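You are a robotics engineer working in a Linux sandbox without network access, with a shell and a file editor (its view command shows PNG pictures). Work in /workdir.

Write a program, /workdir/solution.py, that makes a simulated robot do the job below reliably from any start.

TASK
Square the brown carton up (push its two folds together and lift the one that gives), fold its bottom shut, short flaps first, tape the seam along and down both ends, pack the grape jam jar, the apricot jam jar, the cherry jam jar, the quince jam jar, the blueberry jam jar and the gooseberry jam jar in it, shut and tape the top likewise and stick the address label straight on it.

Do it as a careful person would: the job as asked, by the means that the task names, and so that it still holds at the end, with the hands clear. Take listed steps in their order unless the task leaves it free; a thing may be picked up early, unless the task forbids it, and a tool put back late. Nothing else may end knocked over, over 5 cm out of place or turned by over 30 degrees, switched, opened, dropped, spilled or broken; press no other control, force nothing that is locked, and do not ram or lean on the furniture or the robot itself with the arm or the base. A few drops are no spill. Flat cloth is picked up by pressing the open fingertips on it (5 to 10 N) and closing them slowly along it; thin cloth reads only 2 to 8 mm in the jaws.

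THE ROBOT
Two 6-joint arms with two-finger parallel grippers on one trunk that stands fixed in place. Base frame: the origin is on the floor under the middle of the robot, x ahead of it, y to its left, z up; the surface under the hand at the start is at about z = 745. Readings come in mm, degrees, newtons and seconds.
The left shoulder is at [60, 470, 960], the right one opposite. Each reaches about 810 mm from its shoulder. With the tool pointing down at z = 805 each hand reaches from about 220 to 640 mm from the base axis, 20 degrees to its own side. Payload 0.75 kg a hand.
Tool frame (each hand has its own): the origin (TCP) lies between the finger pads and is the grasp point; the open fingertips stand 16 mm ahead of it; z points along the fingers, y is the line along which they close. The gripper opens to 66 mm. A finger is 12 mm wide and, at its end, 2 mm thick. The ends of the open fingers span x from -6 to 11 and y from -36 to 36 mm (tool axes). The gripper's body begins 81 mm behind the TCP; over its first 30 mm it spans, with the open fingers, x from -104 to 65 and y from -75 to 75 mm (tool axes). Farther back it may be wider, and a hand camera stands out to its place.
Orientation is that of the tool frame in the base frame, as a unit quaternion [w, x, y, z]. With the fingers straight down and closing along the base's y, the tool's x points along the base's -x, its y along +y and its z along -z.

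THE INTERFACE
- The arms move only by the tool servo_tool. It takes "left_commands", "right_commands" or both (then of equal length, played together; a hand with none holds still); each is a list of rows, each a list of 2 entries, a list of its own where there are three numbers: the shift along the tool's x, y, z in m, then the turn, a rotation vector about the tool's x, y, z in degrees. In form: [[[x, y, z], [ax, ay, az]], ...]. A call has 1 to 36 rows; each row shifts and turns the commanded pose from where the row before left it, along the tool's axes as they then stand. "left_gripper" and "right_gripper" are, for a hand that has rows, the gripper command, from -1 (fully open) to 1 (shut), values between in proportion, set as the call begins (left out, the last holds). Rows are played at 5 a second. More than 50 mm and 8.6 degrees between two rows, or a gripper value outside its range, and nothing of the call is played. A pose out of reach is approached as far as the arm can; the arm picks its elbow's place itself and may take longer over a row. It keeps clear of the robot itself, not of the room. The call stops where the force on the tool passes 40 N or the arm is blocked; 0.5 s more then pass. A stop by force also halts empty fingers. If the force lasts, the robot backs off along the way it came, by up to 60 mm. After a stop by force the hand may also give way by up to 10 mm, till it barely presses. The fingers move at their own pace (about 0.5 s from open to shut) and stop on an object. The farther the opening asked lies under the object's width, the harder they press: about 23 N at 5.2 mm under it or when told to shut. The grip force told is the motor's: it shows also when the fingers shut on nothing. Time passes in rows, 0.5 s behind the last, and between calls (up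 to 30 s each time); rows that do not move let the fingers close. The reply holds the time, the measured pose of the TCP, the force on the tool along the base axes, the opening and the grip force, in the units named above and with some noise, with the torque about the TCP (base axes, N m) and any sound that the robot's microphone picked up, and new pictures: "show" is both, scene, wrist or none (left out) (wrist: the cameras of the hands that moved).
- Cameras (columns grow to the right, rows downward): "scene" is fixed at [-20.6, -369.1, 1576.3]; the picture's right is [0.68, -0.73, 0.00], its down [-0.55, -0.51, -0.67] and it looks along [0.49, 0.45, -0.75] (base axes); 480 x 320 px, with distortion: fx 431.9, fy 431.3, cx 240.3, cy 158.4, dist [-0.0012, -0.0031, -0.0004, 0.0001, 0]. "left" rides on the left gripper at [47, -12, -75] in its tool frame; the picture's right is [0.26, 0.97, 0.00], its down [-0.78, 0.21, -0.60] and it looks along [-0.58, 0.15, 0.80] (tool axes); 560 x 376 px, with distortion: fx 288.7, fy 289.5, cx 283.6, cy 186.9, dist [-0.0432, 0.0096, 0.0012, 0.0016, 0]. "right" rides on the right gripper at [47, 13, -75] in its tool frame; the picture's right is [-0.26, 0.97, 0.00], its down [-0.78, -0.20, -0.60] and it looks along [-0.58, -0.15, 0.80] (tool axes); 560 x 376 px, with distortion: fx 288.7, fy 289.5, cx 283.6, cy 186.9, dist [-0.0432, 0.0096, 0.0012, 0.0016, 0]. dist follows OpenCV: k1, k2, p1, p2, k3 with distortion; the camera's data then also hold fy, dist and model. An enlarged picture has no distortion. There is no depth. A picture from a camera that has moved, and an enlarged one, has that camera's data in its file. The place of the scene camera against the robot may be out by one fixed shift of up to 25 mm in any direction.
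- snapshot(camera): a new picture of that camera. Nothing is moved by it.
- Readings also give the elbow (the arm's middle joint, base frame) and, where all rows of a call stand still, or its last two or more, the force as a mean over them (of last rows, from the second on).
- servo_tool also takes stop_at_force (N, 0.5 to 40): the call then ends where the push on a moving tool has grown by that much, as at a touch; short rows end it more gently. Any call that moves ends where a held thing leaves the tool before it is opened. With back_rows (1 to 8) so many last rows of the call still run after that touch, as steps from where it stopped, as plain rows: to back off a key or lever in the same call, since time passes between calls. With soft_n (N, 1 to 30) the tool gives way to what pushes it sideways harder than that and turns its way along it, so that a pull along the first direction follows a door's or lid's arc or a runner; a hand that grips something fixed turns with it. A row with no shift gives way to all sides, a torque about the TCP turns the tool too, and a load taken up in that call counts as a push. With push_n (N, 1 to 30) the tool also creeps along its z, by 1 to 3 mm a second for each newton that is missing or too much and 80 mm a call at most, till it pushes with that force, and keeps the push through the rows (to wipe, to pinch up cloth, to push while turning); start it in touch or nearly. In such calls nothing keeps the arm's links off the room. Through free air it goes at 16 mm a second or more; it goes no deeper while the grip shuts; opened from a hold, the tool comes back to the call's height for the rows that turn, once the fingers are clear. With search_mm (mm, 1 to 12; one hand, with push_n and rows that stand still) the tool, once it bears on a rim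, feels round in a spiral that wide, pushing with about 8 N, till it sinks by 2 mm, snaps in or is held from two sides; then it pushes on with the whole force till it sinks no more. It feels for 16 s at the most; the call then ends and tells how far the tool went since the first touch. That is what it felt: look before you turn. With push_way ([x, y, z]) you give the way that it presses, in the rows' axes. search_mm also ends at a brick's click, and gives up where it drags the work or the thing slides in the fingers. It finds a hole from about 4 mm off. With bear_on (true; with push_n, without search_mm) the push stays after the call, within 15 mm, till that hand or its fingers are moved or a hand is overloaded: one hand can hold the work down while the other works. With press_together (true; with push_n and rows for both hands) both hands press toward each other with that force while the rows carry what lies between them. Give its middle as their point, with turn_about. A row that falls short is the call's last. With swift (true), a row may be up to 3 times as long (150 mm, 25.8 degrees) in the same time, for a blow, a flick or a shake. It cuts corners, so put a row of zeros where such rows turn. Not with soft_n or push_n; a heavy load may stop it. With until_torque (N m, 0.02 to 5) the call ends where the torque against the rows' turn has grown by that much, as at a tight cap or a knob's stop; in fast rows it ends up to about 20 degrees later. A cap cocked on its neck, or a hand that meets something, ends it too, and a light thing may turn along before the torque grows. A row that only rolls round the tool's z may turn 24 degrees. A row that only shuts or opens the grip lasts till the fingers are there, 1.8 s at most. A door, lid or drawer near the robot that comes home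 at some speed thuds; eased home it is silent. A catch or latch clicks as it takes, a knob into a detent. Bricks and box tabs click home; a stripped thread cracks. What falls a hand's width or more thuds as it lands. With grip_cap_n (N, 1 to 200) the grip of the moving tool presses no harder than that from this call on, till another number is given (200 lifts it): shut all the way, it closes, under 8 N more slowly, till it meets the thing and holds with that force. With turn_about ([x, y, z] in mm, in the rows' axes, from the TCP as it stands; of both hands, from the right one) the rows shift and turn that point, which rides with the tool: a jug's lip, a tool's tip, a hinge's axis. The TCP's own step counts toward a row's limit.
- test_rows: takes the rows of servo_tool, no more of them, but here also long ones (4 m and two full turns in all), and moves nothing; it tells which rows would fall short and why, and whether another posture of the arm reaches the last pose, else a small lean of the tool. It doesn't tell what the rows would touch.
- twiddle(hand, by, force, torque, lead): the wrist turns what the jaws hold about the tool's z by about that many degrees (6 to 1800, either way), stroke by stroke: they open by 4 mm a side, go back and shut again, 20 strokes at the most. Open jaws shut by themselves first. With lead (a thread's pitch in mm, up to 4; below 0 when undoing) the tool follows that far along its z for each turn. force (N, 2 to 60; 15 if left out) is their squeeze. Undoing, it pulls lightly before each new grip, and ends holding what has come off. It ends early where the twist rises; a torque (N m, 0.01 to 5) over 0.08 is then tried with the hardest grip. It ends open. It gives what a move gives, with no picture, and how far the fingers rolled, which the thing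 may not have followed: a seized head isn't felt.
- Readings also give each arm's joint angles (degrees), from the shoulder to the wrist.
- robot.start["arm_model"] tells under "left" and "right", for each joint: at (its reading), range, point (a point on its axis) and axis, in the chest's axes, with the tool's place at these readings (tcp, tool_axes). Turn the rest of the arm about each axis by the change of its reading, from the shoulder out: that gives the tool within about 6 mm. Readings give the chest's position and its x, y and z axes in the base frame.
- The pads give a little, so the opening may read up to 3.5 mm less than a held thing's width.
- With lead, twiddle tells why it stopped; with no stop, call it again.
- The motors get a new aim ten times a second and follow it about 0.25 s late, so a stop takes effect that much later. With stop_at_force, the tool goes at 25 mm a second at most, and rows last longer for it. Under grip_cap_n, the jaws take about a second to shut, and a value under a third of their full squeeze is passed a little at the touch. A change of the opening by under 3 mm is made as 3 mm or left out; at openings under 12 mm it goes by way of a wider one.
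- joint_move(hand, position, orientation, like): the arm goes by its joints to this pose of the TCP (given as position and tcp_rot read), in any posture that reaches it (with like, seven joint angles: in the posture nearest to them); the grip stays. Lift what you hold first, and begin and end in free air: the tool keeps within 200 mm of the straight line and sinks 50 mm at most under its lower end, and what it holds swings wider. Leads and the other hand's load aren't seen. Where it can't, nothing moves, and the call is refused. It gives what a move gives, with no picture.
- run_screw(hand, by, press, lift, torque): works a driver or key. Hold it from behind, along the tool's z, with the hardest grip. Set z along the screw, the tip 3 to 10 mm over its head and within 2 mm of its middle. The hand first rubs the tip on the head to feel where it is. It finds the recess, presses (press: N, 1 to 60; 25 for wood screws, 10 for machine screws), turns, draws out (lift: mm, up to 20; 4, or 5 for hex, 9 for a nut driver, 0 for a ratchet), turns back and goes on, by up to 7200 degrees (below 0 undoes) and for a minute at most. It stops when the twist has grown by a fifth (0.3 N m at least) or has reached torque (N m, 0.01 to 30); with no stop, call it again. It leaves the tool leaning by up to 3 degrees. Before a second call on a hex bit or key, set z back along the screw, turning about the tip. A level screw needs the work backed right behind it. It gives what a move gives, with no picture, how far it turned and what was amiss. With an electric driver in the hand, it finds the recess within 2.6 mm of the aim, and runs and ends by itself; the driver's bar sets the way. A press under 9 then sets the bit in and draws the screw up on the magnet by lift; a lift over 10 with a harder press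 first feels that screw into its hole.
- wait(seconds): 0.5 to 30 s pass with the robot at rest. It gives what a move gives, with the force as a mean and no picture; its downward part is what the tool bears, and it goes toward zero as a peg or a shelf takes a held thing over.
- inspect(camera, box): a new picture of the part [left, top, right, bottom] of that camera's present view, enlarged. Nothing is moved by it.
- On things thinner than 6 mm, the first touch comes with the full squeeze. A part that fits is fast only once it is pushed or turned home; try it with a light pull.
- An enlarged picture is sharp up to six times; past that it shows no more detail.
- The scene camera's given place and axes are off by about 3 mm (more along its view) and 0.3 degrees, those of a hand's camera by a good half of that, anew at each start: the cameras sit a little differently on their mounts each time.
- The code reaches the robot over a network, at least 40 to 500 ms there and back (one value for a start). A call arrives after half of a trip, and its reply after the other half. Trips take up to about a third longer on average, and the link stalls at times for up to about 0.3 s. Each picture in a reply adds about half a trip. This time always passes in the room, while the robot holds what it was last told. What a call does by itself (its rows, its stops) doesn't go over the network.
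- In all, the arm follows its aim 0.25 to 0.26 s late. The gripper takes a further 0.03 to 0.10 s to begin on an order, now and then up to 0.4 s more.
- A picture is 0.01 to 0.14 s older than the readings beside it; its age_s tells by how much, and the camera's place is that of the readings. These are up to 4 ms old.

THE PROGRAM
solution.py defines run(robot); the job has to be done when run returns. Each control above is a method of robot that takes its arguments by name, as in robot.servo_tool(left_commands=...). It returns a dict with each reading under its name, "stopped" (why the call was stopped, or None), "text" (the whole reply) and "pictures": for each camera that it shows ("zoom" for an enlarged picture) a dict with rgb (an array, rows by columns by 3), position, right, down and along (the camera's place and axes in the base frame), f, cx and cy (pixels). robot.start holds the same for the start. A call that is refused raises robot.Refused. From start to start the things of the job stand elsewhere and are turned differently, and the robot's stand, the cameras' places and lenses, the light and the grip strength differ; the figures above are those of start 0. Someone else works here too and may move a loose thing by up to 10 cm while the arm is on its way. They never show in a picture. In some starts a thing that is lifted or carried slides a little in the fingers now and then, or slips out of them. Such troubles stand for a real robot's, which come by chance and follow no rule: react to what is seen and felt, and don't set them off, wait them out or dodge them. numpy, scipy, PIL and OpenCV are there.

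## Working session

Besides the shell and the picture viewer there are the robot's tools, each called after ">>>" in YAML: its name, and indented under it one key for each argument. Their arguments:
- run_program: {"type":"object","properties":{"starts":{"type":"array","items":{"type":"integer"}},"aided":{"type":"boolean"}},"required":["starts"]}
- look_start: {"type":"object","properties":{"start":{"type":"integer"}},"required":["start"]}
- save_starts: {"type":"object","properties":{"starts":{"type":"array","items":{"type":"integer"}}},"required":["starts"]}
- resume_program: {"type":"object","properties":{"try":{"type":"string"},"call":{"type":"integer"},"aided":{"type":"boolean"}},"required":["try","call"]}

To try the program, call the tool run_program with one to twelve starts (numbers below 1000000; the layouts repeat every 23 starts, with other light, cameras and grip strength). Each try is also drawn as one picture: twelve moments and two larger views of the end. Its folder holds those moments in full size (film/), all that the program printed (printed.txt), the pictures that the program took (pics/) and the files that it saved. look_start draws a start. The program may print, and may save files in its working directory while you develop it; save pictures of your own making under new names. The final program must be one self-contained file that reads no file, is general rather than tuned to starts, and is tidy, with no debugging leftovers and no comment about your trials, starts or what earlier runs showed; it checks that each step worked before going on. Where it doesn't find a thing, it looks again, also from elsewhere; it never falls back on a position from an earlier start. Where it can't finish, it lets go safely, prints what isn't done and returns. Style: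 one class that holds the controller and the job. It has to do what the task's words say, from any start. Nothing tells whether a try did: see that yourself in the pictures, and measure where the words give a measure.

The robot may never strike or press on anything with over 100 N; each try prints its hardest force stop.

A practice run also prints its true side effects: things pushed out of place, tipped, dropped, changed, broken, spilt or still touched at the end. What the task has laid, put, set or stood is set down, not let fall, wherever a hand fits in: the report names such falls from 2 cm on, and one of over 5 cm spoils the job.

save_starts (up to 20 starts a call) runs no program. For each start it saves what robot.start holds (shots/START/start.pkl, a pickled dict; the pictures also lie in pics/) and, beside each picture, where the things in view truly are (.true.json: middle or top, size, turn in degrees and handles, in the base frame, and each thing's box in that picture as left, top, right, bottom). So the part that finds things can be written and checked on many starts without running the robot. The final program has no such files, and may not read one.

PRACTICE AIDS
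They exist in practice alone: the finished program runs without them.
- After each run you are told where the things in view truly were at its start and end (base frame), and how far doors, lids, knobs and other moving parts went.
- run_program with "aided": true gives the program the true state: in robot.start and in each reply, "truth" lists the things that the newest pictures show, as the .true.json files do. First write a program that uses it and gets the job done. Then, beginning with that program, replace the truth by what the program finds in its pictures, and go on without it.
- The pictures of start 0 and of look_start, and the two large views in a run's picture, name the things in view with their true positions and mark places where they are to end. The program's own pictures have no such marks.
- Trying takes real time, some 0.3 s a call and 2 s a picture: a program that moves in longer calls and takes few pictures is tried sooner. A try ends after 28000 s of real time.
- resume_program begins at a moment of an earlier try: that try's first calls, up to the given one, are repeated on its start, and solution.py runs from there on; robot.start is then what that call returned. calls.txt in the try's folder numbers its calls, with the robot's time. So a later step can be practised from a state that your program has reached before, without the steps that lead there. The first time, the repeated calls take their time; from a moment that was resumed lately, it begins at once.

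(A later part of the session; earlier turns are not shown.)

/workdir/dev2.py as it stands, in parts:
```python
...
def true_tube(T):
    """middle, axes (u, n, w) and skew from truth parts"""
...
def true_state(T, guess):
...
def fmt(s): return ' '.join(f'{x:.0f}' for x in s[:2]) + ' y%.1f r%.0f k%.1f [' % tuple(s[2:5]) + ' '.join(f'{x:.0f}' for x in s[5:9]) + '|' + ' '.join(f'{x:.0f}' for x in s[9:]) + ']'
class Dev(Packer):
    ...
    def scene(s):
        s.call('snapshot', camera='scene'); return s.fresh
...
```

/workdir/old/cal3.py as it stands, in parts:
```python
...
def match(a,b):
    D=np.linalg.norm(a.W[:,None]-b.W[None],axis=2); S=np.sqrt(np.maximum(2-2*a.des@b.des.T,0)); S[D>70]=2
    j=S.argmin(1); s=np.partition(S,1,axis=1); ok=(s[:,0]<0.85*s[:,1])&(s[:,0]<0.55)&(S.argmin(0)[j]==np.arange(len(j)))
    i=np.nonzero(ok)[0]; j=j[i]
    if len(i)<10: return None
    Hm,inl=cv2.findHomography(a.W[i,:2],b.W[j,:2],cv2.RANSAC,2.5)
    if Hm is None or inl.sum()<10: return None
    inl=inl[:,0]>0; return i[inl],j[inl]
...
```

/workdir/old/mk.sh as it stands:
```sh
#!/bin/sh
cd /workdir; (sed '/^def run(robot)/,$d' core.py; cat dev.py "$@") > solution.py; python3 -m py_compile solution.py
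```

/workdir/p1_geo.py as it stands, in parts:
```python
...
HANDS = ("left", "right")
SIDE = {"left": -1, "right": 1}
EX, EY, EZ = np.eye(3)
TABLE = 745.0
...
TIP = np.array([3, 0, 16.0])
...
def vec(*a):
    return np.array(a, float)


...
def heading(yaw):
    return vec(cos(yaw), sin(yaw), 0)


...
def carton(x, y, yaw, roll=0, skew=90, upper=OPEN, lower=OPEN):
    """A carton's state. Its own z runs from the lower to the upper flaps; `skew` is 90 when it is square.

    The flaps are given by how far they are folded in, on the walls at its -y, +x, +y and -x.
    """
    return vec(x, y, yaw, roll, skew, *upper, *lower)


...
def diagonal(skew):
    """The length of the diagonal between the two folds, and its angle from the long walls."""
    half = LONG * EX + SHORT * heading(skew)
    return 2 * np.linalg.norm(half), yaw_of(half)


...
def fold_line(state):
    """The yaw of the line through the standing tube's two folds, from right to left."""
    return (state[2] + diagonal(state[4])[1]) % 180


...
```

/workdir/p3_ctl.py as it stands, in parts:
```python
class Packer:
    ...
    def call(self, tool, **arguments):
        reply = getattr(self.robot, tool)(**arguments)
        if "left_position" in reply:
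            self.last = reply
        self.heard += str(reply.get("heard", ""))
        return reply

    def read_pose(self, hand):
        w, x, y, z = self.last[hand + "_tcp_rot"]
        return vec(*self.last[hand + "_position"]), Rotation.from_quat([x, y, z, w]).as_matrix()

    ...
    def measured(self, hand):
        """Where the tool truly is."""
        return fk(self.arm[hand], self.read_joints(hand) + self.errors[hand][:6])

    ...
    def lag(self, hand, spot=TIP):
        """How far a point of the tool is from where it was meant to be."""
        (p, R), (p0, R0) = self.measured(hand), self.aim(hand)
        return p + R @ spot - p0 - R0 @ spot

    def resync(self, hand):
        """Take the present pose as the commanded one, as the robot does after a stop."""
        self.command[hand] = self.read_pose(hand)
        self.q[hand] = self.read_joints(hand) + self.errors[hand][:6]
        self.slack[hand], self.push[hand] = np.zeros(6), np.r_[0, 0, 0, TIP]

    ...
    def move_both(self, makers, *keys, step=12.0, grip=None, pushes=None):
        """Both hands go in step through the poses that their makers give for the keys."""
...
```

```bash
cd /workdir && for d in runs/140_*; do echo "== $d"; awk '/== 1 /{p=1} /== 2 /{p=0} p' $d/log.txt | grep -E "BOX|square_up:174[3-7]|TROUBLE" | sed -E 's/\[[-0-9 |]*\] 0\.[0-9]+\/[0-9]+//; s/ p square_up//' | cut -c1-130 | sed -n '2,40p' | grep -v "r90" | head -14; done
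```

```text
== runs/140_start278
  BOX 363 50 y84.4 r0 k48.5 
.114:1743 |l [321 212 888] e[0.2 -1.4 0.1] F[1 1 2] w14 |r [405 -114 891] e[0.7 0.4 2.8] F[0 1 0] w14
.115:1744 |l [321 208 888] e[-0.8 -0.5 -0.8] F[1 -1 -3] w14 |r [404 -111 889] e[0.6 -1.4 1 ] F[-6 -2 0] w14
.116:1747 |l [333 159 889] e[0.7 0.5 0.5] F[-2 1 2] w14 |r [394 -60 891] e[0.5 -1 2.6] F[-2 -1 0] w14
  BOX 335 -2 y64.1 r0 k56.6 
.143:1743 |l [343 163 889] e[-0.4 0.5 0.7] F[0 -1 -2] w15 |r [327 -165 888] e[-0.5 1 0 ] F[0 1 0] w15
.144:1744 |l [343 159 888] e[0.4 1.6 0.1] F[-2 1 -2] w15 |r [328 -162 888] e[0.2 -1 -0.7] F[-2 -2 0] w15
.145:1747 |l [340 114 888] e[1.7 3.1 -0.2] F[-1 3 0] w15 |r [334 -119 886] e[1.1 -4 -2.9] F[-1 -3 -4] w15
  BOX 337 -5 y57.1 r0 k75.8 
.167:1743 |l [344 141 889] e[0 1.5 0.3] F[-3 2 -1] w26 |r [331 -150 889] e[-0.3 -0.2 0.2] F[-1 -2 -1] w26
.168:1744 |l [345 135 889] e[1.2 0.6 0.7] F[1 -1 -1] w26 |r [330 -146 888] e[-1.1 -1.2 -0.6] F[-1 -2 1] w26
.169:1747 |l [342 74 886] e[8 8.1 -2.7] F[0 3 -1] w26 |r [342 -82 886] e[1.7 -5.4 -2.4] F[-8 -9 0] w26
  BOX 340 -7 y41.7 r0 k97.6 
  BOX 324 16 y-35.5 r0 k90.9 
== runs/140_start279
  BOX 385 33 y72.7 r0 k52.1 
.98:1743 |l [373 198 888] e[-0.3 -0.8 -0.5] F[1 0 -2] w15 |r [398 -133 888] e[0.7 0.4 -0.8] F[3 2 -3] w15
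.99:1744 |l [374 193 888] e[0.3 0.1 -0.5] F[3 0 -2] w15 |r [397 -129 887] e[0.1 -1 -1.1] F[-2 0 -2] w15
.100:1747 |l [376 149 888] e[1.4 3.9 -0.5] F[-2 4 -2] w15 |r [399 -84 889] e[3.2 -4.3 0.3] F[-1 -2 -1] w15
  BOX 389 31 y61.3 r0 k73.9 
.120:1743 |l [386 178 890] e[-0.2 0.6 1.2] F[0 0 -1] w26 |r [391 -115 889] e[-0.1 -0.4 0.6] F[0 0 0] w26
.121:1744 |l [387 173 889] e[0.3 1 0.7] F[3 0 -1] w26 |r [391 -110 890] e[0.4 -0.8 1.5] F[0 0 1] w26
.122:1747 |l [390 113 888] e[9.4 10.5 -0.4] F[-1 6 0] w26 |r [401 -47 888] e[4.3 -7.4 -0.8] F[-5 -8 0] w26
  BOX 391 29 y52.0 r0 k99.8 
  BOX 326 16 y-35.1 r0 k91.1 
== runs/140_start280
TROUBLE open_up:1647/move:1105/play:1101/check:1070 the right hand fell short call 80
  BOX 369 49 y71.5 r0 k48.2 
.150:1743 |l [365 217 889] e[-0.4 -0.9 1 ] F[1 0 0] w14 |r [372 -121 887] e[-0.9 -0.5 -1.1] F[0 1 -3] w14
.151:1744 |l [366 214 889] e[0.7 1.3 1.1] F[-2 0 0] w14 |r [373 -116 888] e[0.1 -0.7 -0.3] F[-3 -1 -2] w14
.152:1747 |l [363 162 889] e[-0.6 0.8 0.3] F[1 1 -3] w14 |r [374 -65 890] e[-0.9 -0.1 2 ] F[-3 -2 1] w14
  BOX 330 6 y52.0 r0 k57.8 
.173:1743 |l [367 155 890] e[-1.2 -0.1 1.4] F[-2 2 1] w26 |r [290 -143 888] e[-0.3 -0.4 -0.2] F[-2 -2 0] w26
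.174:1744 |l [368 151 890] e[0.9 0.9 1.5] F[-4 1 1] w26 |r [292 -138 888] e[0 -0.4 -0.4] F[0 0 -4] w26
.175:1747 |l [351 85 887] e[10.7 8.2 -1.3] F[5 4 -1] w25 |r [318 -68 887] e[0 -3.4 -1.7] F[-5 -8 0] w27
  BOX 328 4 y35.7 r0 k96.1 
  BOX 327 17 y-35.5 r0 k90.3 
== runs/140_start281
  BOX 372 -51 y54.9 r0 k41.6 
TROUBLE set_up:1811/square_up:1739/confirm:1484/check_place:1476 the carton isn't where it was call 123
  BOX 382 -52 y53.2 r0 k49.4 
.147:1743 |l [428 109 889] e[-1.9 -0.3 0.5] F[-4 1 0] w14 |r [334 -213 889] e[0.5 -0.1 0.8] F[1 -1 0] w14
.148:1744 |l [428 105 890] e[0.3 0.6 1.5] F[1 0 -1] w14 |r [334 -210 888] e[-0.8 -1.1 -0.4] F[-2 -2 0] w14
.149:1747 |l [416 61 889] e[4.9 3.6 0.7] F[5 0 -1] w13 |r [352 -163 888] e[-0.6 -1.9 -0.9] F[-6 -3 1] w13
  BOX 381 -52 y43.7 r0 k74.7 
.169:1743 |l [422 88 890] e[0.2 0 2 ] F[-1 0 -1] w26 |r [339 -192 888] e[-1.2 -0.2 -0.2] F[-2 -1 -1] w26
.170:1744 |l [421 83 889] e[0.4 0.5 0.5] F[3 -2 0] w26 |r [340 -187 888] e[-1.4 -0.6 -0.6] F[-2 -1 -1] w26
.171:1747 |l [406 26 889] e[11.2 7.6 0.7] F[5 0 -1] w26 |r [366 -125 886] e[-0.9 -3.1 -2.5] F[-6 -5 -2] w25
  BOX 381 -50 y28.1 r0 k97.4 
  BOX 338 -13 y-38.5 r0 k91.0 
  BOX 352 -19 y-38.6 r0 k89.9 
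== runs/140_start282
  BOX 385 61 y72.5 r0 k49.4 
.113:1743 |l [378 229 889] e[1.3 0 0.7] F[-1 1 0] w14 |r [393 -106 888] e[-0.8 0.8 -0.3] F[-1 0 -1] w14
.114:1744 |l [379 224 889] e[1.7 0.5 0.7] F[-3 2 0] w14 |r [394 -103 890] e[0.9 -0.7 1.1] F[1 0 -1] w14
.115:1747 |l [379 175 889] e[1.9 1.1 0.5] F[2 0 -2] w14 |r [394 -53 890] e[0.6 -1.4 1.7] F[0 -1 1] w13
  BOX 424 99 y52.8 r0 k57.9 
.135:1743 |l [462 249 889] e[1.1 1.1 0.6] F[0 0 0] w26 |r [388 -51 889] e[1.2 -0.7 0.5] F[1 0 0] w26
.136:1744 |l [460 245 888] e[0.7 1.7 0.1] F[0 -1 -2] w26 |r [389 -47 888] e[1.3 -1.7 0.1] F[3 2 0] w26
.137:1747 |l [442 179 888] e[7.8 9.5 -0.5] F[3 2 -3] w26 |r [413 24 886] e[0.1 -4.1 -2.1] F[1 -2 -2] w25
  BOX 423 95 y39.4 r0 k97.4 
  BOX 327 18 y-35.5 r0 k90.9 
  BOX 334 12 y-35.1 r0 k90.4 
== runs/140_start284
  BOX 373 58 y70.3 r0 k50.9 
.115:1743 |l [369 224 890] e[-0.7 -0.7 1.2] F[1 -2 -2] w15 |r [374 -108 889] e[-1.7 0.7 0.6] F[-2 0 0] w15
.116:1744 |l [372 225 889] e[2.6 4.6 0.8] F[-2 5 1] w12 |r [383 -112 889] e[7.7 -7.8 0.3] F[0 -6 0] w12
TROUBLE wrapped:2717/set_up:1811/square_up:1746 a fold hasn't gone between the fingers call 116
  BOX 394 70 y75.3 r0 k30.2 
.143:1743 |l [402 252 889] e[0.5 0.2 0.4] F[3 1 -2] w8 |r [388 -111 889] e[0.6 0.9 0.5] F[0 1 -1] w9
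.144:1744 |l [401 249 889] e[0.2 1.9 1 ] F[-4 1 0] w8 |r [389 -108 889] e[0.9 -1.1 0.5] F[-2 -2 0] w9
.145:1747 |l [400 217 889] e[3.7 32 0.2] F[0 0 -1] w8 |r [393 -76 888] e[0.5 -31.2 -0.3] F[1 0 1] w8 STOP stopped in row 9 (right 
TROUBLE square_up:1747/move_both:1118/play:1101/check:1070 stopped in row 9 (right hand): the held thing left the tool; the comman
  BOX 389 94 y65.0 r0 k49.8 
.173:1743 |l [402 262 890] e[-0.1 0 1.2] F[2 1 0] w14 |r [375 -72 888] e[-0.7 0.7 -0.5] F[-2 -1 -1] w15
.174:1744 |l [404 260 889] e[2 3.4 0.8] F[2 3 -1] w14 |r [378 -71 888] e[1.5 -2.6 0.1] F[-1 -3 -1] w13
TROUBLE wrapped:2717/set_up:1811/square_up:1746 a fold hasn't gone between the fingers call 174
  BOX 412 106 y70.1 r0 k29.7 
== runs/140_start285
  BOX 371 46 y67.7 r0 k50.3 
.125:1743 |l [375 213 888] e[-1.1 0.3 0 ] F[-1 0 -2] w15 |r [366 -121 888] e[-0.4 0.8 0 ] F[1 2 -2] w15
.126:1744 |l [378 211 889] e[2.5 2.8 0.3] F[3 2 -1] w14 |r [367 -118 889] e[0.7 -1.5 0.2] F[3 -2 1] w12
.127:1747 |l [371 162 887] e[-0.2 3.2 -1 ] F[-2 2 -4] w15 |r [370 -69 890] e[-0.7 -1.7 1.7] F[-6 -4 1] w15
  BOX 329 8 y46.6 r0 k59.2 
.146:1743 |l [380 153 890] e[-0.5 0.9 1.3] F[-5 2 0] w26 |r [277 -137 887] e[-1.1 -0.6 -1.3] F[-1 1 -4] w26
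.147:1744 |l [379 150 890] e[0.4 2 1.2] F[-3 1 -1] w26 |r [279 -132 888] e[-0.3 -0.4 -0.3] F[-1 -1 0] w26
.148:1747 |l [354 84 888] e[7.2 7.1 -0.2] F[1 4 1] w25 |r [309 -64 886] e[-2.4 -2.6 -2.7] F[-5 -6 0] w25
  BOX 328 7 y24.9 r0 k97.4 
  BOX 326 16 y-35.6 r0 k90.8 
  BOX 334 11 y-35.7 r0 k90.2 
== runs/140_start287
  BOX 353 55 y79.5 r0 k50.8 
.98:1743 |l [323 219 888] e[0.1 -0.2 0 ] F[1 0 -1] w15 |r [383 -110 889] e[0.1 -0.3 0.6] F[0 1 -1] w15
.99:1744 |l [324 213 888] e[-0.6 -0.6 -0.2] F[-2 -1 -2] w15 |r [383 -106 889] e[0.4 -0.7 0.3] F[-2 -1 0] w15
.100:1747 |l [330 166 888] e[0.1 0.5 -0.7] F[-2 1 -2] w14 |r [378 -57 891] e[1.6 -1.1 2.4] F[-8 -5 0] w14
  BOX 321 9 y57.9 r0 k61.4 
.127:1743 |l [340 162 889] e[-0.4 1.5 0.8] F[-1 0 -1] w26 |r [301 -142 889] e[-0.2 -0.3 0.3] F[0 -2 1] w26
.128:1744 |l [340 156 890] e[-0.2 0.8 1.4] F[-2 0 -1] w26 |r [301 -138 889] e[-0.4 -1.4 0.2] F[-3 -1 -2] w26
.129:1747 |l [332 89 889] e[9.2 8.2 0.1] F[3 2 0] w26 |r [323 -68 887] e[5.2 -6.4 -1.6] F[-3 -7 1] w26
  BOX 327 6 y41.2 r0 k96.4 
  BOX 326 15 y-35.5 r0 k90.0 
== runs/140_start291
  BOX 368 -52 y84.7 r0 k47.9 
.110:1743 |l [328 112 889] e[1.9 0.2 0.3] F[2 -2 -2] w14 |r [410 -216 889] e[-0.2 0.1 0.9] F[-5 -1 0] w14
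.111:1744 |l [326 108 888] e[-1.1 0.9 -0.2] F[-3 2 -1] w14 |r [410 -212 889] e[0.9 -1.1 0.6] F[2 -1 0] w14
.112:1747 |l [338 60 888] e[0.2 2.6 -0.4] F[-1 3 -1] w14 |r [401 -161 890] e[1.1 -0.8 1.2] F[-1 -1 -2] w13
  BOX 343 -102 y66.3 r0 k54.4 
.138:1743 |l [348 62 890] e[0.5 -1 1.8] F[0 -1 0] w15 |r [338 -267 888] e[-1.2 0.1 -0.4] F[2 2 -2] w15
.139:1744 |l [347 59 890] e[0.1 0.5 1.1] F[1 0 1] w15 |r [340 -263 889] e[0.7 -1 0.5] F[-1 -1 1] w15
.140:1747 |l [346 14 887] e[3.1 3.2 -1.3] F[-1 4 -2] w15 |r [344 -218 889] e[1.2 -3 0.2] F[-3 -1 0] w15
  BOX 349 -102 y55.4 r0 k75.9 
.161:1743 |l [358 44 888] e[-1.2 1.7 -0.7] F[0 0 0] w26 |r [338 -246 890] e[0.3 0 1.8] F[0 1 1] w26
.162:1744 |l [358 38 889] e[-1.5 0.8 1.1] F[-6 4 2] w26 |r [339 -242 889] e[0.6 -0.8 0.6] F[3 1 0] w26
.163:1747 |l [359 -21 888] e[11.6 9.4 0 ] F[1 6 0] w26 |r [352 -179 888] e[2.1 -6.1 -0.7] F[-6 -6 0] w26
  BOX 358 -104 y42.5 r0 k98.8 
  BOX 344 1 y-35.1 r0 k89.4 
== runs/140_start292
  BOX 372 42 y71.3 r0 k47.2 
.114:1743 |l [369 212 888] e[-1.8 0.1 0 ] F[-1 -1 0] w14 |r [374 -128 888] e[-0.2 -0.1 -0.9] F[1 -1 -1] w14
.115:1744 |l [372 208 888] e[1.4 1.2 -0.2] F[4 1 0] w12 |r [377 -127 888] e[2.7 -3.9 -0.4] F[-4 -3 0] w14
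TROUBLE wrapped:2717/set_up:1811/square_up:1746 a fold hasn't gone between the fingers call 115
  BOX 374 43 y74.5 r0 k38.5 
.141:1743 |l [372 219 888] e[-0.8 0.2 -0.4] F[0 0 -2] w11 |r [375 -133 888] e[-1 0.4 -0.6] F[-1 0 -3] w11
.142:1744 |l [373 215 889] e[0.3 0.7 0.5] F[1 0 0] w11 |r [376 -129 889] e[0.7 -1.3 0.1] F[-3 -2 0] w11
.143:1747 |l [372 160 888] e[1.4 2.7 -0.2] F[-2 2 -2] w11 |r [380 -75 888] e[1.6 -3.7 -0.6] F[-7 -4 0] w11
  BOX 377 43 y58.3 r0 k76.0 
.163:1743 |l [379 188 889] e[-0.6 -0.1 1 ] F[-2 0 -1] w26 |r [374 -101 890] e[1.1 -0.1 1.5] F[0 -1 1] w26
.164:1744 |l [379 184 888] e[-0.5 1 0.1] F[-3 2 -1] w26 |r [373 -98 888] e[0 -1.8 -0.1] F[-5 -3 -1] w26
.165:1747 |l [382 126 888] e[11 11.9 0.1] F[1 6 2] w26 |r [386 -36 887] e[4.4 -7.7 -1.8] F[-4 -7 1] w26
  BOX 378 44 y49.7 r0 k99.1 
  BOX 327 20 y-35.2 r0 k90.4 
== runs/140_start294
  BOX 374 63 y72.9 r0 k47.5 
.98:1743 |l [368 232 888] e[0.8 -0.1 -0.1] F[3 -1 -2] w14 |r [381 -106 889] e[0 0.6 0.4] F[2 2 -2] w14
.99:1744 |l [367 227 889] e[-0.1 0.2 0.4] F[0 -1 -1] w14 |r [382 -103 889] e[0.6 -1.3 0.3] F[-4 -2 0] w14
.100:1747 |l [367 176 888] e[0.8 0.9 -0.4] F[-1 1 -3] w14 |r [383 -51 888] e[0.7 -1.1 -0.4] F[-5 -4 -1] w14
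  BOX 336 18 y53.0 r0 k54.7 
.121:1743 |l [376 178 889] e[-1.6 -0.3 1 ] F[-4 1 -1] w15 |r [295 -142 889] e[0.4 -0.1 0.9] F[-1 0 -1] w15
.122:1744 |l [376 174 890] e[-0.8 1.2 1.6] F[-5 2 0] w15 |r [295 -138 888] e[-1.2 -1.5 -0.9] F[-1 -1 -4] w15
.123:1747 |l [365 132 887] e[3.1 4.4 -1 ] F[3 0 -1] w15 |r [312 -93 888] e[1 -1.9 -0.6] F[0 -2 -1] w15
  BOX 332 23 y43.3 r0 k76.1 
.145:1743 |l [374 161 892] e[1.4 -0.5 3.5] F[1 -1 1] w26 |r [290 -117 888] e[-1.7 -0.7 -0.1] F[-1 -1 -2] w26
.146:1744 |l [373 157 891] e[1.9 -0.2 2.8] F[1 0 2] w26 |r [294 -112 889] e[1.3 -0.5 0.8] F[0 -1 0] w26
.147:1747 |l [358 103 887] e[12.7 9.8 -1.2] F[4 4 -3] w26 |r [316 -51 886] e[-2.3 -3.7 -2.9] F[-4 -7 0] w26
  BOX 332 24 y28.9 r0 k96.9 
  BOX 331 19 y-36.0 r0 k91.2 
== runs/140_start297
  BOX 378 -72 y72.1 r0 k51.3 
.127:1743 |l [368 95 889] e[-1.3 0 0.5] F[-2 1 -1] w15 |r [388 -239 891] e[0.1 -0.1 2.2] F[-1 -1 3] w15
.128:1744 |l [370 90 890] e[0.6 0.8 1.2] F[-1 2 1] w15 |r [387 -234 890] e[-0.3 -0.5 1.3] F[-4 -1 1] w15
.129:1747 |l [373 43 889] e[4 2.7 0.2] F[0 3 0] w14 |r [390 -187 889] e[2.3 -2.5 0.2] F[3 -1 -1] w15
  BOX 378 -71 y58.0 r0 k77.0 
.149:1743 |l [382 72 889] e[0.8 -0.3 0.6] F[1 1 1] w26 |r [374 -216 890] e[-0.5 -0.8 1.1] F[-2 0 0] w26
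.150:1744 |l [382 68 888] e[1 1 -0.2] F[0 0 -1] w26 |r [375 -212 889] e[0.4 -1.8 0.6] F[-1 -2 0] w26
.151:1747 |l [386 11 887] e[13.4 11.1 -1 ] F[-1 7 -2] w26 |r [386 -151 888] e[3.7 -7.9 -0.9] F[-4 -7 2] w26
  BOX 384 -74 y47.0 r0 k98.9 
  BOX 343 3 y-35.0 r0 k89.5 
  BOX 321 9 y-30.4 r0 k88.9 
  BOX 325 7 y-35.6 r0 k88.2 
```

```bash
cd /workdir && cat > /tmp/sq.py <<'E'
import re,glob,sys,collections
rows=collections.defaultdict(list)
for d in sorted(glob.glob('runs/1[0-9][0-9]_*')+glob.glob('runs/[89][0-9]_*'), key=lambda s:int(s.split('/')[1].split('_')[0])):
    try: L=open(d+'/log.txt').read().splitlines()
    except: continue
    prev=None; sq=False
    for l in L:
        m=re.match(r'\s+BOX (-?\d+) (-?\d+) y(-?[\d.]+) r(-?\d+) k([\d.]+)',l)
        if 'p square_up' in l: sq=True
        if m:
            b=list(map(float,m.groups()))
            if sq and prev and prev[4]<57:
                mv=((b[0]-prev[0])**2+(b[1]-prev[1])**2)**.5
                rows[d.split('/')[1].split('_')[0]].append(f"{prev[4]:.0f}>{b[4]:.0f}"+(f"({b[0]-prev[0]:.0f},{b[1]-prev[1]:.0f})" if mv>15 else ''))
            prev=b; sq=False
for k,v in rows.items(): print(k,' '.join(v))
E
python3 /tmp/sq.py; ls bak; grep -n "^BOARD\|^TIP\|^def diagonal" -A1 p1_geo.py; grep -n "def diagonal" -A12 p1_geo.py; grep -n "def own_plates" -A25 p1_geo.py
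```

```text
101 46>92
105 50>99
115 51>98 52>99 54>99
116 50>97 53>98
117 48>97 50>98
118 49>89(-30,61) 41>91(-23,54) 42>76(-1,37) 44>100 52>53(116,-21) 56>97
119 42>23(68,-12) 23>10(-124,-13) 51>99 52>99 51>99 54>99
120 47>34 34>31(-14,-7) 31>28(7,-28) 34>27(21,-1) 51>99 52>99 51>99 53>98 52>99 51>39 39>27(56,-9) 27>26(52,-14) 32>26(54,-10) 51>34 34>27(21,7) 27>28(56,-6) 30>27(64,-13) 51>99 45>26(37,-6) 26>25(29,-16) 30>24(22,-15)
121 37>77
122 51>59(42,41) 54>76 50>59(-33,-46) 51>75 52>75 51>34(25,1) 34>75 51>60(44,41) 46>55(-40,-60) 55>76 52>76 50>76 51>77
125 47>54(-28,-55) 54>77 52>76
126 45>76 49>75 48>75 47>76 48>57(-30,-50) 47>58(50,30) 49>75 49>76 43>75 49>56(-40,-40) 56>76 48>76 52>74 46>77
129 45>53(-52,-44) 53>74 53>77 48>74 50>59(-38,-37) 54>77 49>59(-38,-41) 47>51(-14,-22) 51>76 51>75 50>59(39,41) 44>77 52>76
130 44>76
132 41>43(-21,-28)
134 46>75
136 52>78 49>75 49>59(33,17) 51>74 49>75 52>75 53>75 51>73 49>75 51>76 51>74 41>74
138 47>4(-116,-261)
140 50>59(-42,-38) 49>58(39,38) 48>54(-25,-50) 54>76 51>30(21,12) 30>50(-5,24) 50>30(23,12) 30>77 48>58(-39,-43) 47>38 38>76 48>55(-38,-45) 55>76 51>77 52>74 48>57(-28,-52) 57>76 49>75 51>61(-32,-46)
125
129
135
139
140
dev2.py
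p1_geo.py
p2_img.py
p2b_fit.py
p3_ctl.py
p4_vis.py
p5_job.py
probe.py
23:TIP = np.array([3, 0, 16.0])
24-NO_LOAD = 0.0, np.zeros(3), np.zeros((0, 3))
--
475:def diagonal(skew):
476-    """The length of the diagonal between the two folds, and its angle from the long walls."""
475:def diagonal(skew):
476-    """The length of the diagonal between the two folds, and its angle from the long walls."""
477-    half = LONG * EX + SHORT * heading(skew)
478-    return 2 * np.linalg.norm(half), yaw_of(half)
479-
480-
481-# ---------------------------------------------------------------------- how the hands meet the carton
482-
483-def inward(yaw, force):
484-    """The pushes of both hands toward each other; the left one's is along the yaw."""
485-    return {hand: -SIDE[hand] * force * heading(yaw) for hand in HANDS}
486-
487-
383:def own_plates(state):
384-    """The four walls and the eight flaps as blocks, in the carton's own frame."""
385-    corners, walls, flaps = carton_corners(state), [], [[], []]
386-    for k in range(4):
387-        a, b = corners[k], corners[(k + 1) % 4]
388-        half, hinge = (LONG, SHORT)[k % 2], HINGE[k % 2]
389-        along = (b - a) / (2 * half)
390-        axes = np.array([[along[0], -along[1], 0], [along[1], along[0], 0], [0, 0, 1]])
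391-        middle = (a + b) / 2 - BOARD / 2 * axes[:, 1]
392-        walls.append((middle, axes, vec(half, BOARD / 2, hinge)))
393-        for end, sign in enumerate((1, -1)):
394-            turned = axes @ rot(EX, -sign * state[5 + 4 * end + k])
395-            flaps[end].append((middle + sign * (hinge * EZ + FLAP[k % 2] / 2 * turned[:, 2]), turned,
396-                               vec(half - 2, BOARD / 2, FLAP[k % 2] / 2)))
397-    return walls + flaps[0] + flaps[1]
398-
399-
400-def carton_pose(state, own=None):
401-    """The carton's middle and axes as it rests on the table."""
402-    K = rot(EZ, state[2]) @ rot(EX, state[3])
403-    lowest = min(K[2] @ middle - abs(K[2] @ axes) @ half for middle, axes, half in own or own_plates(state))
404-    return vec(state[0], state[1], TABLE - lowest), K
405-
406-
407-def plates(state):
408-    own = own_plates(state)
```

```bash
cd /workdir && cat mk.sh && cat > /tmp/test.py <<'E'
def TEST(b):
    from PIL import Image
    for h in HANDS: b.resync(h)
    ims = []
    def shots():
        row = []
        for h in HANDS:
            r = b.call('snapshot', camera=h); pic = r['pictures'][h]
            p, R = b.read_pose(h); d = p + R @ TIP - pic['position']
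            c = vec(d @ pic['right'], d @ pic['down']) / (d @ pic['along']) * pic['f'] + vec(pic['cx'], pic['cy'])
            z = b.call('inspect', camera=h, box=[int(c[0]-90), int(c[1]-80), int(c[0]+90), int(c[1]+40)])['pictures']['zoom']['rgb']
            row.append(cv2.resize(z, (540, 360)))
        ims.append(np.hstack(row))
    def true():
        T = b.scene(); fit = true_tube(T)
        t = true_state(T, b.box)[0]; length, angle = diagonal(t[4]); o = [fmt(t)]
        for h in HANDS:
            tip = vec(*t[:2], 0) - SIDE[h] * length / 2 * heading(fold_line(t)); p, R = b.measured(h)
            out = -SIDE[h] * heading(fold_line(t) - angle + t[4] / 2); d = p + R @ TIP - tip
            o += [h, 'out %.1f side %.1f' % (d @ out, d @ np.cross(EZ, out))]
        print(*o)
    b.box = carton(*BOX); tube = b.box; skew = tube[4]
    hands = {hand: partial(cradling, hand, tube) for hand in HANDS}; width = np.interp(skew, (28, 52), (8, 15))
    true(); shots()
    b.move_both(hands, (skew, 0, width), step=4); true(); shots()
    for k in (56, 64):
        b.move_both(hands, (k, -4, width), step=4); true(); shots()
    Image.fromarray(np.vstack(ims)).save('sq.png')
E
grep -E "conf" runs/140_start278/log.txt | sed -n 1,12p; grep -n "square_up" runs/140_start278/log.txt | head -12 | cut -c1-150; grep -n "^def carton(" -A6 p1_geo.py
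```

```text
#!/bin/sh
# mk.sh ["RESUME=(..)"] : dev build
cd /workdir; (cat p1_geo.py p2_img.py p2b_fit.py p3_ctl.py p4_vis.py p5_job.py dev2.py; for a in "$@"; do echo "$a"; done) > solution.py; python3 -m py_compile solution.py
.conf 374 -56 y1.7 r90 k4.1 [0 0 0 0|0 0 0 0] 0.69/74
.conf 374 49 y4.7 r90 k3.7 [0 0 0 0|0 0 0 0] 0.81/99
.conf 377 56 y2.8 r90 k3.7 [0 0 0 0|0 0 0 0] 0.84/49
.conf 363 77 y2.3 r90 k31.5 [-4 4 -2 1|-3 0 0 -0] 0.77/233
.conf 365 48 y85.0 r0 k48.9 [2 -1 -4 1|3 1 -0 -1] 0.84/192
.conf 336 -3 y64.6 r0 k56.6 [2 -0 -4 -0|4 2 -0 -0] 0.87/193
.conf 336 -4 y57.2 r0 k75.3 [2 -1 -5 1|4 1 -2 -0] 0.87/180
.conf 339 -8 y42.1 r0 k98.4 [3 1 -5 1|4 2 -2 1] 0.86/263
.conf 324 16 y-35.5 r0 k90.9 [3 1 -4 -0|2 4 -1 -2] 0.87/269
.conf 335 9 y-36.5 r0 k91.0 [2 3 -2 -2|2 4 0 -3] 0.83/280
.conf 335 5 y-35.1 r0 k90.1 [-0 23 -3 -2|2 3 -0 -1] 0.80/295
.conf 339 6 y-32.9 r0 k87.9 [-2 20 -2 21|1 4 1 -1] 0.84/155
114:.106 s square_up:1738 |l [473 364 995] e[1.2 -2.7 6.4] F[1 -1 5] w66
115:.107 s square_up:1738 |l [312 262 891] e[2.2 -1.2 2.8] F[1 -2 2] w66
116:.108 s square_up:1738 |r [416 -163 895] e[-0.1 1.7 6.4] F[0 0 3] w66
118:.111 p square_up:1740 |l [323 205 886] e[-1.5 -0.1 -2.7] F[-2 -1 -3] w60 |r [401 -108 890] e[-0.1 -1.9 1.7] F[-5 -2 0] w60
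119:.112 p square_up:1741 |l [325 203 887] e[0.2 0.5 -1.6] F[0 1 -5] w26 |r [402 -104 892] e[1.3 -0.2 3.7] F[-4 -1 2] w26
120:.113 p square_up:1742 |l [321 212 888] e[-0.4 -1.3 -0.4] F[0 0 2] w26 |r [406 -114 891] e[1.1 0.4 2.2] F[1 0 0] w26
121:.114 p square_up:1743 |l [321 212 888] e[0.2 -1.4 0.1] F[1 1 2] w14 |r [405 -114 891] e[0.7 0.4 2.8] F[0 1 0] w14
122:.115 p square_up:1744 |l [321 208 888] e[-0.8 -0.5 -0.8] F[1 -1 -3] w14 |r [404 -111 889] e[0.6 -1.4 1 ] F[-6 -2 0] w14
123:.116 p square_up:1747 |l [333 159 889] e[0.7 0.5 0.5] F[-2 1 2] w14 |r [394 -60 891] e[0.5 -1 2.6] F[-2 -1 0] w14
124:.118 p square_up:1750 |l [318 225 888] e[-1.2 0.4 -0.9] F[-2 1 -5] w14 |r [406 -125 888] e[-0.6 0.4 -0.7] F[3 1 -3] w14
137:.134 s square_up:1738 |l [523 335 1031] e[0.3 -2.8 8 ] F[0 -1 4] w66
138:.135 s square_up:1738 |l [349 214 893] e[2.4 -2.4 5.1] F[0 -2 3] w66
370:def carton(x, y, yaw, roll=0, skew=90, upper=OPEN, lower=OPEN):
371-    """A carton's state. Its own z runs from the lower to the upper flaps; `skew` is 90 when it is square.
372-
373-    The flaps are given by how far they are folded in, on the walls at its -y, +x, +y and -x.
374-    """
375-    return vec(x, y, yaw, roll, skew, *upper, *lower)
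376-
```

```bash
cd /workdir && ./mk.sh "RESUME=('140_start278',1)" "BOX=(365,48,85.0,0,48.9)" "$(cat /tmp/test.py)" && head -3 runs/140_start278/calls.txt | cut -c1-200 && sed -n '113,116p' runs/140_start278/calls.txt | cut -c1-160
```

```text
1 1.8 s joint_move
2 4.3 s joint_move
3 6.1 s joint_move
113 247.1 s servo_tool
114 248.9 s servo_tool
115 250.8 s servo_tool
116 254.7 s servo_tool
```

>>> resume_program:
  try: "140_start278"
  call: 114
  aided: true

```text
start 278: the program ran to its end; ended at 265 s after 23 calls; force stops 0; side effects: jam carton is still touched; jam carton right is still touched; jam carton back is still touched; jam carton left is still touched; picture: runs/141_start278/film.png
truly, at the start (base frame, mm): grape jam jar middle [389.0, 363.0, 783.0], turned -61.0 degrees; brown carton inside top [304.0, -100.0, 818.0], turned 1.0 degrees; apricot jam jar middle [422.0, 279.0, 783.0], turned -83.0 degrees; cherry jam jar middle [471.0, 395.0, 783.0], turned -49.0 degrees; quince jam jar middle [504.0, 311.0, 783.0], turned -74.0 degrees; blueberry jam jar middle [553.0, 427.0, 783.0], turned -69.0 degrees; gooseberry jam jar middle [586.0, 344.0, 783.0], turned -57.0 degrees; address label middle [406.0, -248.0, 820.0], turned -79.0 degrees; brown carton left wall middle [273.0, -58.0, 753.0], turned to 2.0 degrees (shut 90.0, open 0.0); brown carton back wall middle [443.0, -55.0, 756.0], turned to 178.0 degrees (shut 90.0, open 0.0); brown carton front top flap middle [301.0, 26.0, 747.0], turned to 0.0 degrees (shut 90.0, open 0.0); brown carton left top flap middle [271.0, 22.0, 753.0], turned to 0.0 degrees (shut 90.0, open 0.0); brown carton back top flap middle [441.0, 29.0, 756.0], turned to 0.0 degrees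 (shut 90.0, open 0.0); brown carton left bottom flap middle [275.0, -138.0, 753.0], turned to 0.0 degrees (shut 90.0, open 0.0); brown carton front bottom flap middle [305.0, -141.0, 747.0], turned to 0.0 degrees (shut 90.0, open 0.0); brown carton back bottom flap middle [445.0, -138.0, 756.0], turned to 0.0 degrees (shut 90.0, open 0.0)
truly, at the end (base frame, mm): brown carton middle [421.0, 9.0, 864.0], turned 75.0 degrees; grape jam jar middle [389.0, 363.0, 783.0], turned -61.0 degrees; brown carton inside top [351.0, 27.0, 906.0], turned 75.0 degrees; apricot jam jar middle [422.0, 279.0, 783.0], turned -83.0 degrees; cherry jam jar middle [471.0, 395.0, 783.0], turned -49.0 degrees; quince jam jar middle [504.0, 311.0, 783.0], turned -74.0 degrees; blueberry jam jar middle [553.0, 427.0, 783.0], turned -69.0 degrees; gooseberry jam jar middle [586.0, 344.0, 783.0], turned -57.0 degrees; address label middle [406.0, -248.0, 820.0], turned -79.0 degrees; brown carton right wall middle [388.0, 148.0, 864.0], turned to 69.3 degrees (shut 90.0, open 0.0); brown carton right bottom flap middle [388.0, 148.0, 944.0], turned to -0.0 degrees (shut 90.0, open 0.0); brown carton left wall middle [335.0, -49.0, 864.0], turned to 69.3 degrees (shut 90.0, open 0.0); brown carton left bottom flap middle [335.0, -49.0, 944.0], turned to 0.0 degrees (shut 90.0, open 0.0); brown carton back wall middle [303.0, 90.0, 864.0], turned to 110.7 degrees (shut 90.0, open 0.0); brown carton front bottom flap middle [421.0, 9.0, 948.0], turned to 0.2 degrees (shut 90.0, open 0.0); brown carton back bottom flap middle [301.0, 91.0, 948.0], turned to -2.6 degrees (shut 90.0, open 0.0)
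truly, parts that move: brown carton left wall turns from 90 (shut) to 0 (open) degrees: 2 at the start, 2 to 97.4 on the way, 69.3 at the end; brown carton back wall turns from 90 (shut) to 0 (open) degrees: 178 at the start, 82.6 to 178 on the way, 110.7 at the end; brown carton front top flap turns from 90 (shut) to 0 (open) degrees: 0 at the start, 0 to 2.6 on the way, 1.3 at the end; brown carton left top flap turns from 90 (shut) to 0 (open) degrees: 0 at the start, -1.2 to 0.2 on the way, -1.2 at the end; brown carton back top flap turns from 90 (shut) to 0 (open) degrees: 0 at the start, 0 to 0 on the way, 0 at the end; brown carton left bottom flap turns from 90 (shut) to 0 (open) degrees: 0 at the start, -0.2 to 0 on the way, 0 at the end; brown carton front bottom flap turns from 90 (shut) to 0 (open) degrees: 0 at the start, -0.1 to 0.3 on the way, 0.2 at the end; brown carton back bottom flap turns from 90 (shut) to 0 (open) degrees: 0 at the start, -11.8 to 0 on the way, -2.6 at the end
361 51 y84.6 r0 k49.4 [0 -0 -3 0|0 0 0 0] left out -1.8 side -3.4 right out 3.3 side 0.4
365 49 y84.9 r0 k49.6 [0 -0 -3 0|0 0 0 0] left out -5.4 side -1.7 right out -2.4 side 2.3
362 50 y78.3 r0 k63.1 [0 -0 -3 0|0 0 0 0] left out -2.5 side -1.4 right out 4.4 side 10.6
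362 50 y75.4 r-0 k69.3 [0 -0 -3 0|0 0 0 0] left out -2.7 side -1.6 right out 4.3 side 10.2
```

View /workdir/runs/141_start278/sq.png

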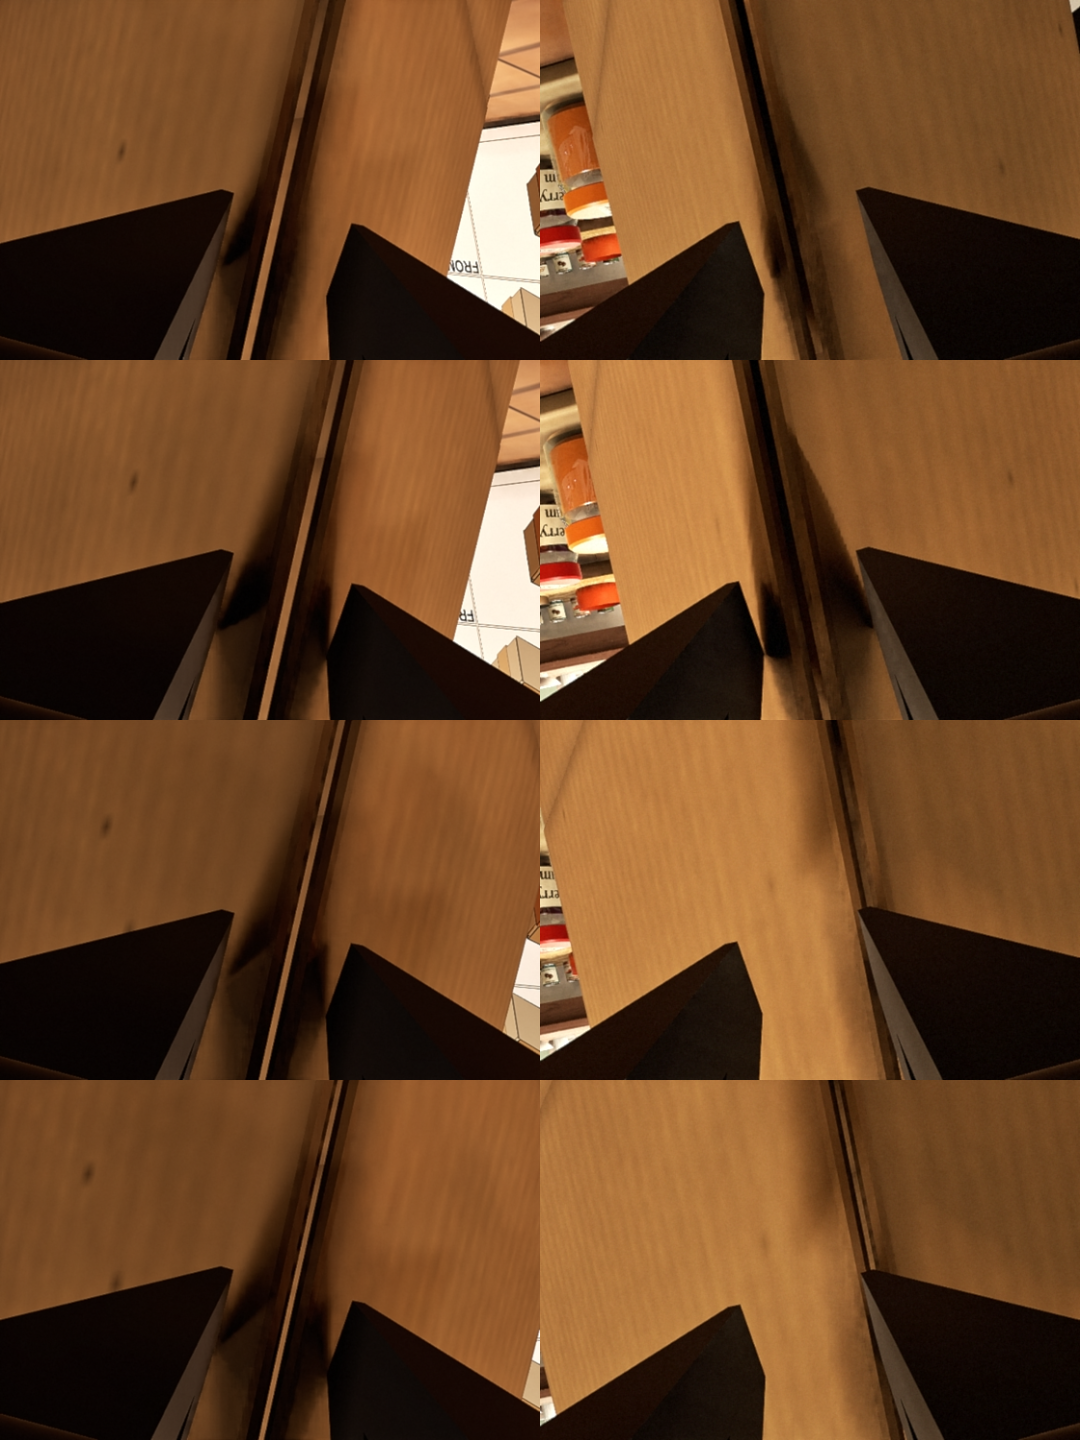

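```bash
cd /workdir && cat > /tmp/test.py <<'E'
def TEST(b):
    from PIL import Image
    for h in HANDS: b.resync(h)
    ims = []
    def shots(h='right'):
        r = b.call('snapshot', camera=h); pic = r['pictures'][h]
        p, R = b.read_pose(h); d = p + R @ TIP - pic['position']
        c = vec(d @ pic['right'], d @ pic['down']) / (d @ pic['along']) * pic['f'] + vec(pic['cx'], pic['cy'])
        z = b.call('inspect', camera=h, box=[int(c[0]-48), int(c[1]-24), int(c[0]+48), int(c[1]+40)])['pictures']['zoom']['rgb']
        ims.append((255*(cv2.resize(z, (390, 260))/255)**.6).astype(np.uint8))
    def true():
        T = b.scene(); fit = true_tube(T)
        t, z, pitch = true_state(T, b.box); length, angle = diagonal(t[4]); o = [fmt(t)[:26], 'z%.1f p%.1f' % (z-TABLE, pitch)]
        for h in HANDS:
            tip = vec(*t[:2], 0) - SIDE[h] * length / 2 * heading(fold_line(t)); p, R = b.measured(h)
            out = -SIDE[h] * heading(fold_line(t) - angle + t[4] / 2); d = p + R @ TIP - tip
            o += [h, 'out %.1f side %.1f' % (d @ out, d @ np.cross(EZ, out)), 'lag', b.lag(h).round(1), 'w', b.last[h+'_gripper_width']]
        print(*o)
    b.box = carton(*BOX); tube = b.box; skew = tube[4]
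    hands = {hand: partial(cradling, hand, tube) for hand in HANDS}; width = np.interp(skew, (28, 52), (8, 15))
    b.move_both(hands, (skew, 0, width), step=4); true(); shots()
    for k, g in ((skew, -1), (skew, -2), (skew, -3), (skew, -4), (51, -4), (53, -4), (56, -4), (60, -4)):
        b.move_both(hands, (k, g, width), step=4); true(); shots()
    Image.fromarray(np.vstack([np.hstack(ims[k:k+3]) for k in (0, 3, 6)])).save('sq.png')
E
./mk.sh "RESUME=('140_start278',1)" "BOX=(365,48,85.0,0,48.9)" "$(cat /tmp/test.py)"
```

```text
(no output)
```

>>> resume_program:
  try: "140_start278"
  call: 114
  aided: true

```text
start 278: the program ran to its end; ended at 278 s after 36 calls; force stops 0; side effects: jam carton is still touched; jam carton right is still touched; jam carton back is still touched; jam carton left is still touched; picture: runs/142_start278/film.png
truly, at the start (base frame, mm): grape jam jar middle [389.0, 363.0, 783.0], turned -61.0 degrees; brown carton inside top [304.0, -100.0, 818.0], turned 1.0 degrees; apricot jam jar middle [422.0, 279.0, 783.0], turned -83.0 degrees; cherry jam jar middle [471.0, 395.0, 783.0], turned -49.0 degrees; quince jam jar middle [504.0, 311.0, 783.0], turned -74.0 degrees; blueberry jam jar middle [553.0, 427.0, 783.0], turned -69.0 degrees; gooseberry jam jar middle [586.0, 344.0, 783.0], turned -57.0 degrees; address label middle [406.0, -248.0, 820.0], turned -79.0 degrees; brown carton left wall middle [273.0, -58.0, 753.0], turned to 2.0 degrees (shut 90.0, open 0.0); brown carton back wall middle [443.0, -55.0, 756.0], turned to 178.0 degrees (shut 90.0, open 0.0); brown carton front top flap middle [301.0, 26.0, 747.0], turned to 0.0 degrees (shut 90.0, open 0.0); brown carton left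 top flap middle [271.0, 22.0, 753.0], turned to 0.0 degrees (shut 90.0, open 0.0); brown carton back top flap middle [441.0, 29.0, 756.0], turned to 0.0 degrees (shut 90.0, open 0.0); brown carton left bottom flap middle [275.0, -138.0, 753.0], turned to 0.0 degrees (shut 90.0, open 0.0); brown carton front bottom flap middle [305.0, -141.0, 747.0], turned to 0.0 degrees (shut 90.0, open 0.0); brown carton back bottom flap middle [445.0, -138.0, 756.0], turned to 0.0 degrees (shut 90.0, open 0.0)
truly, at the end (base frame, mm): brown carton middle [421.0, 7.0, 864.0], turned 77.0 degrees; grape jam jar middle [389.0, 363.0, 783.0], turned -61.0 degrees; brown carton inside top [351.0, 23.0, 906.0], turned 77.0 degrees; apricot jam jar middle [422.0, 279.0, 783.0], turned -83.0 degrees; cherry jam jar middle [471.0, 395.0, 783.0], turned -49.0 degrees; quince jam jar middle [504.0, 311.0, 783.0], turned -74.0 degrees; blueberry jam jar middle [553.0, 427.0, 783.0], turned -69.0 degrees; gooseberry jam jar middle [586.0, 344.0, 783.0], turned -57.0 degrees; address label middle [406.0, -248.0, 820.0], turned -79.0 degrees; brown carton right wall middle [386.0, 148.0, 864.0], turned to 66.0 degrees (shut 90.0, open 0.0); brown carton right bottom flap middle [387.0, 148.0, 944.0], turned to -0.0 degrees (shut 90.0, open 0.0); brown carton left wall middle [340.0, -50.0, 864.0], turned to 66.0 degrees (shut 90.0, open 0.0); brown carton left bottom flap middle [340.0, -50.0, 944.0], turned to 0.0 degrees (shut 90.0, open 0.0); brown carton back wall middle [305.0, 92.0, 864.0], turned to 114.0 degrees (shut 90.0, open 0.0); brown carton front bottom flap middle [421.0, 7.0, 948.0], turned to 0.2 degrees (shut 90.0, open 0.0); brown carton back bottom flap middle [304.0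, 92.0, 948.0], turned to -2.6 degrees (shut 90.0, open 0.0)
truly, parts that move: brown carton left wall turns from 90 (shut) to 0 (open) degrees: 2 at the start, 2 to 66 on the way, 66 at the end; brown carton back wall turns from 90 (shut) to 0 (open) degrees: 178 at the start, 114 to 178 on the way, 114 at the end; brown carton front top flap turns from 90 (shut) to 0 (open) degrees: 0 at the start, 0 to 0 on the way, 0 at the end; brown carton left top flap turns from 90 (shut) to 0 (open) degrees: 0 at the start, 0 to 0 on the way, 0 at the end; brown carton back top flap turns from 90 (shut) to 0 (open) degrees: 0 at the start, 0 to 0 on the way, 0 at the end; brown carton left bottom flap turns from 90 (shut) to 0 (open) degrees: 0 at the start, 0 to 0 on the way, 0 at the end; brown carton front bottom flap turns from 90 (shut) to 0 (open) degrees: 0 at the start, 0 to 0.2 on the way, 0.2 at the end; brown carton back bottom flap turns from 90 (shut) to 0 (open) degrees: 0 at the start, -2.7 to 0 on the way, -2.6 at the end
365 48 y85.1 r0 k49.8 [0 - z119.2 p-0.0 left out -4.9 side -2.1 lag [ 1.2 -0.6  4.9] w 14.1 right out -2.7 side 2.2 lag [ 3.5  0.6 10.5] w 14.0
365 48 y85.3 r0 k49.8 [0 - z119.3 p0.0 left out -5.2 side -2.4 lag [ 1.2 -0.   5.7] w 14.1 right out -2.8 side 1.9 lag [ 4.4 -0.3 10.1] w 14.1
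366 49 y85.2 r1 k49.8 [0 - z119.3 p0.0 left out -5.4 side -1.9 lag [1.5 1.1 5.9] w 14.1 right out -2.9 side 1.9 lag [ 5.  -0.8 10. ] w 14.1
366 49 y84.7 r1 k51.0 [0 - z119.5 p0.0 left out -5.6 side -2.1 lag [1.5 1.6 6.2] w 14.1 right out -2.7 side 1.9 lag [ 4.8 -0.9  9.9] w 14.1
366 49 y84.2 r0 k52.2 [0 - z119.6 p0.0 left out -4.9 side -1.9 lag [1.5 1.9 6.4] w 14.3 right out -3.0 side 1.9 lag [ 5.2 -1.4 10. ] w 14.3
366 49 y83.7 r1 k53.6 [0 - z119.6 p0.0 left out -5.4 side -1.9 lag [1.5 1.4 6.5] w 14.4 right out -2.7 side 2.2 lag [ 5.5 -1.5 10.2] w 14.4
362 49 y79.0 r0 k62.0 [0 - z118.8 p-0.0 left out -2.7 side -1.7 lag [1.5 1.  6.2] w 13.9 right out 4.1 side 9.8 lag [ 6.2 -0.5 10. ] w 13.4
363 50 y78.0 r0 k63.7 [0 - z119.3 p0.3 left out -3.3 side -1.6 lag [3.1 1.8 7.2] w 14.0 right out 4.0 side 9.9 lag [ 6.1 -0.  10.5] w 13.4
363 49 y77.2 r0 k66.0 [0 - z118.8 p0.0 left out -2.9 side -1.8 lag [3.1 1.6 6.5] w 14.1 right out 3.9 side 9.6 lag [ 6.2 -1.3 10.9] w 13.4
```

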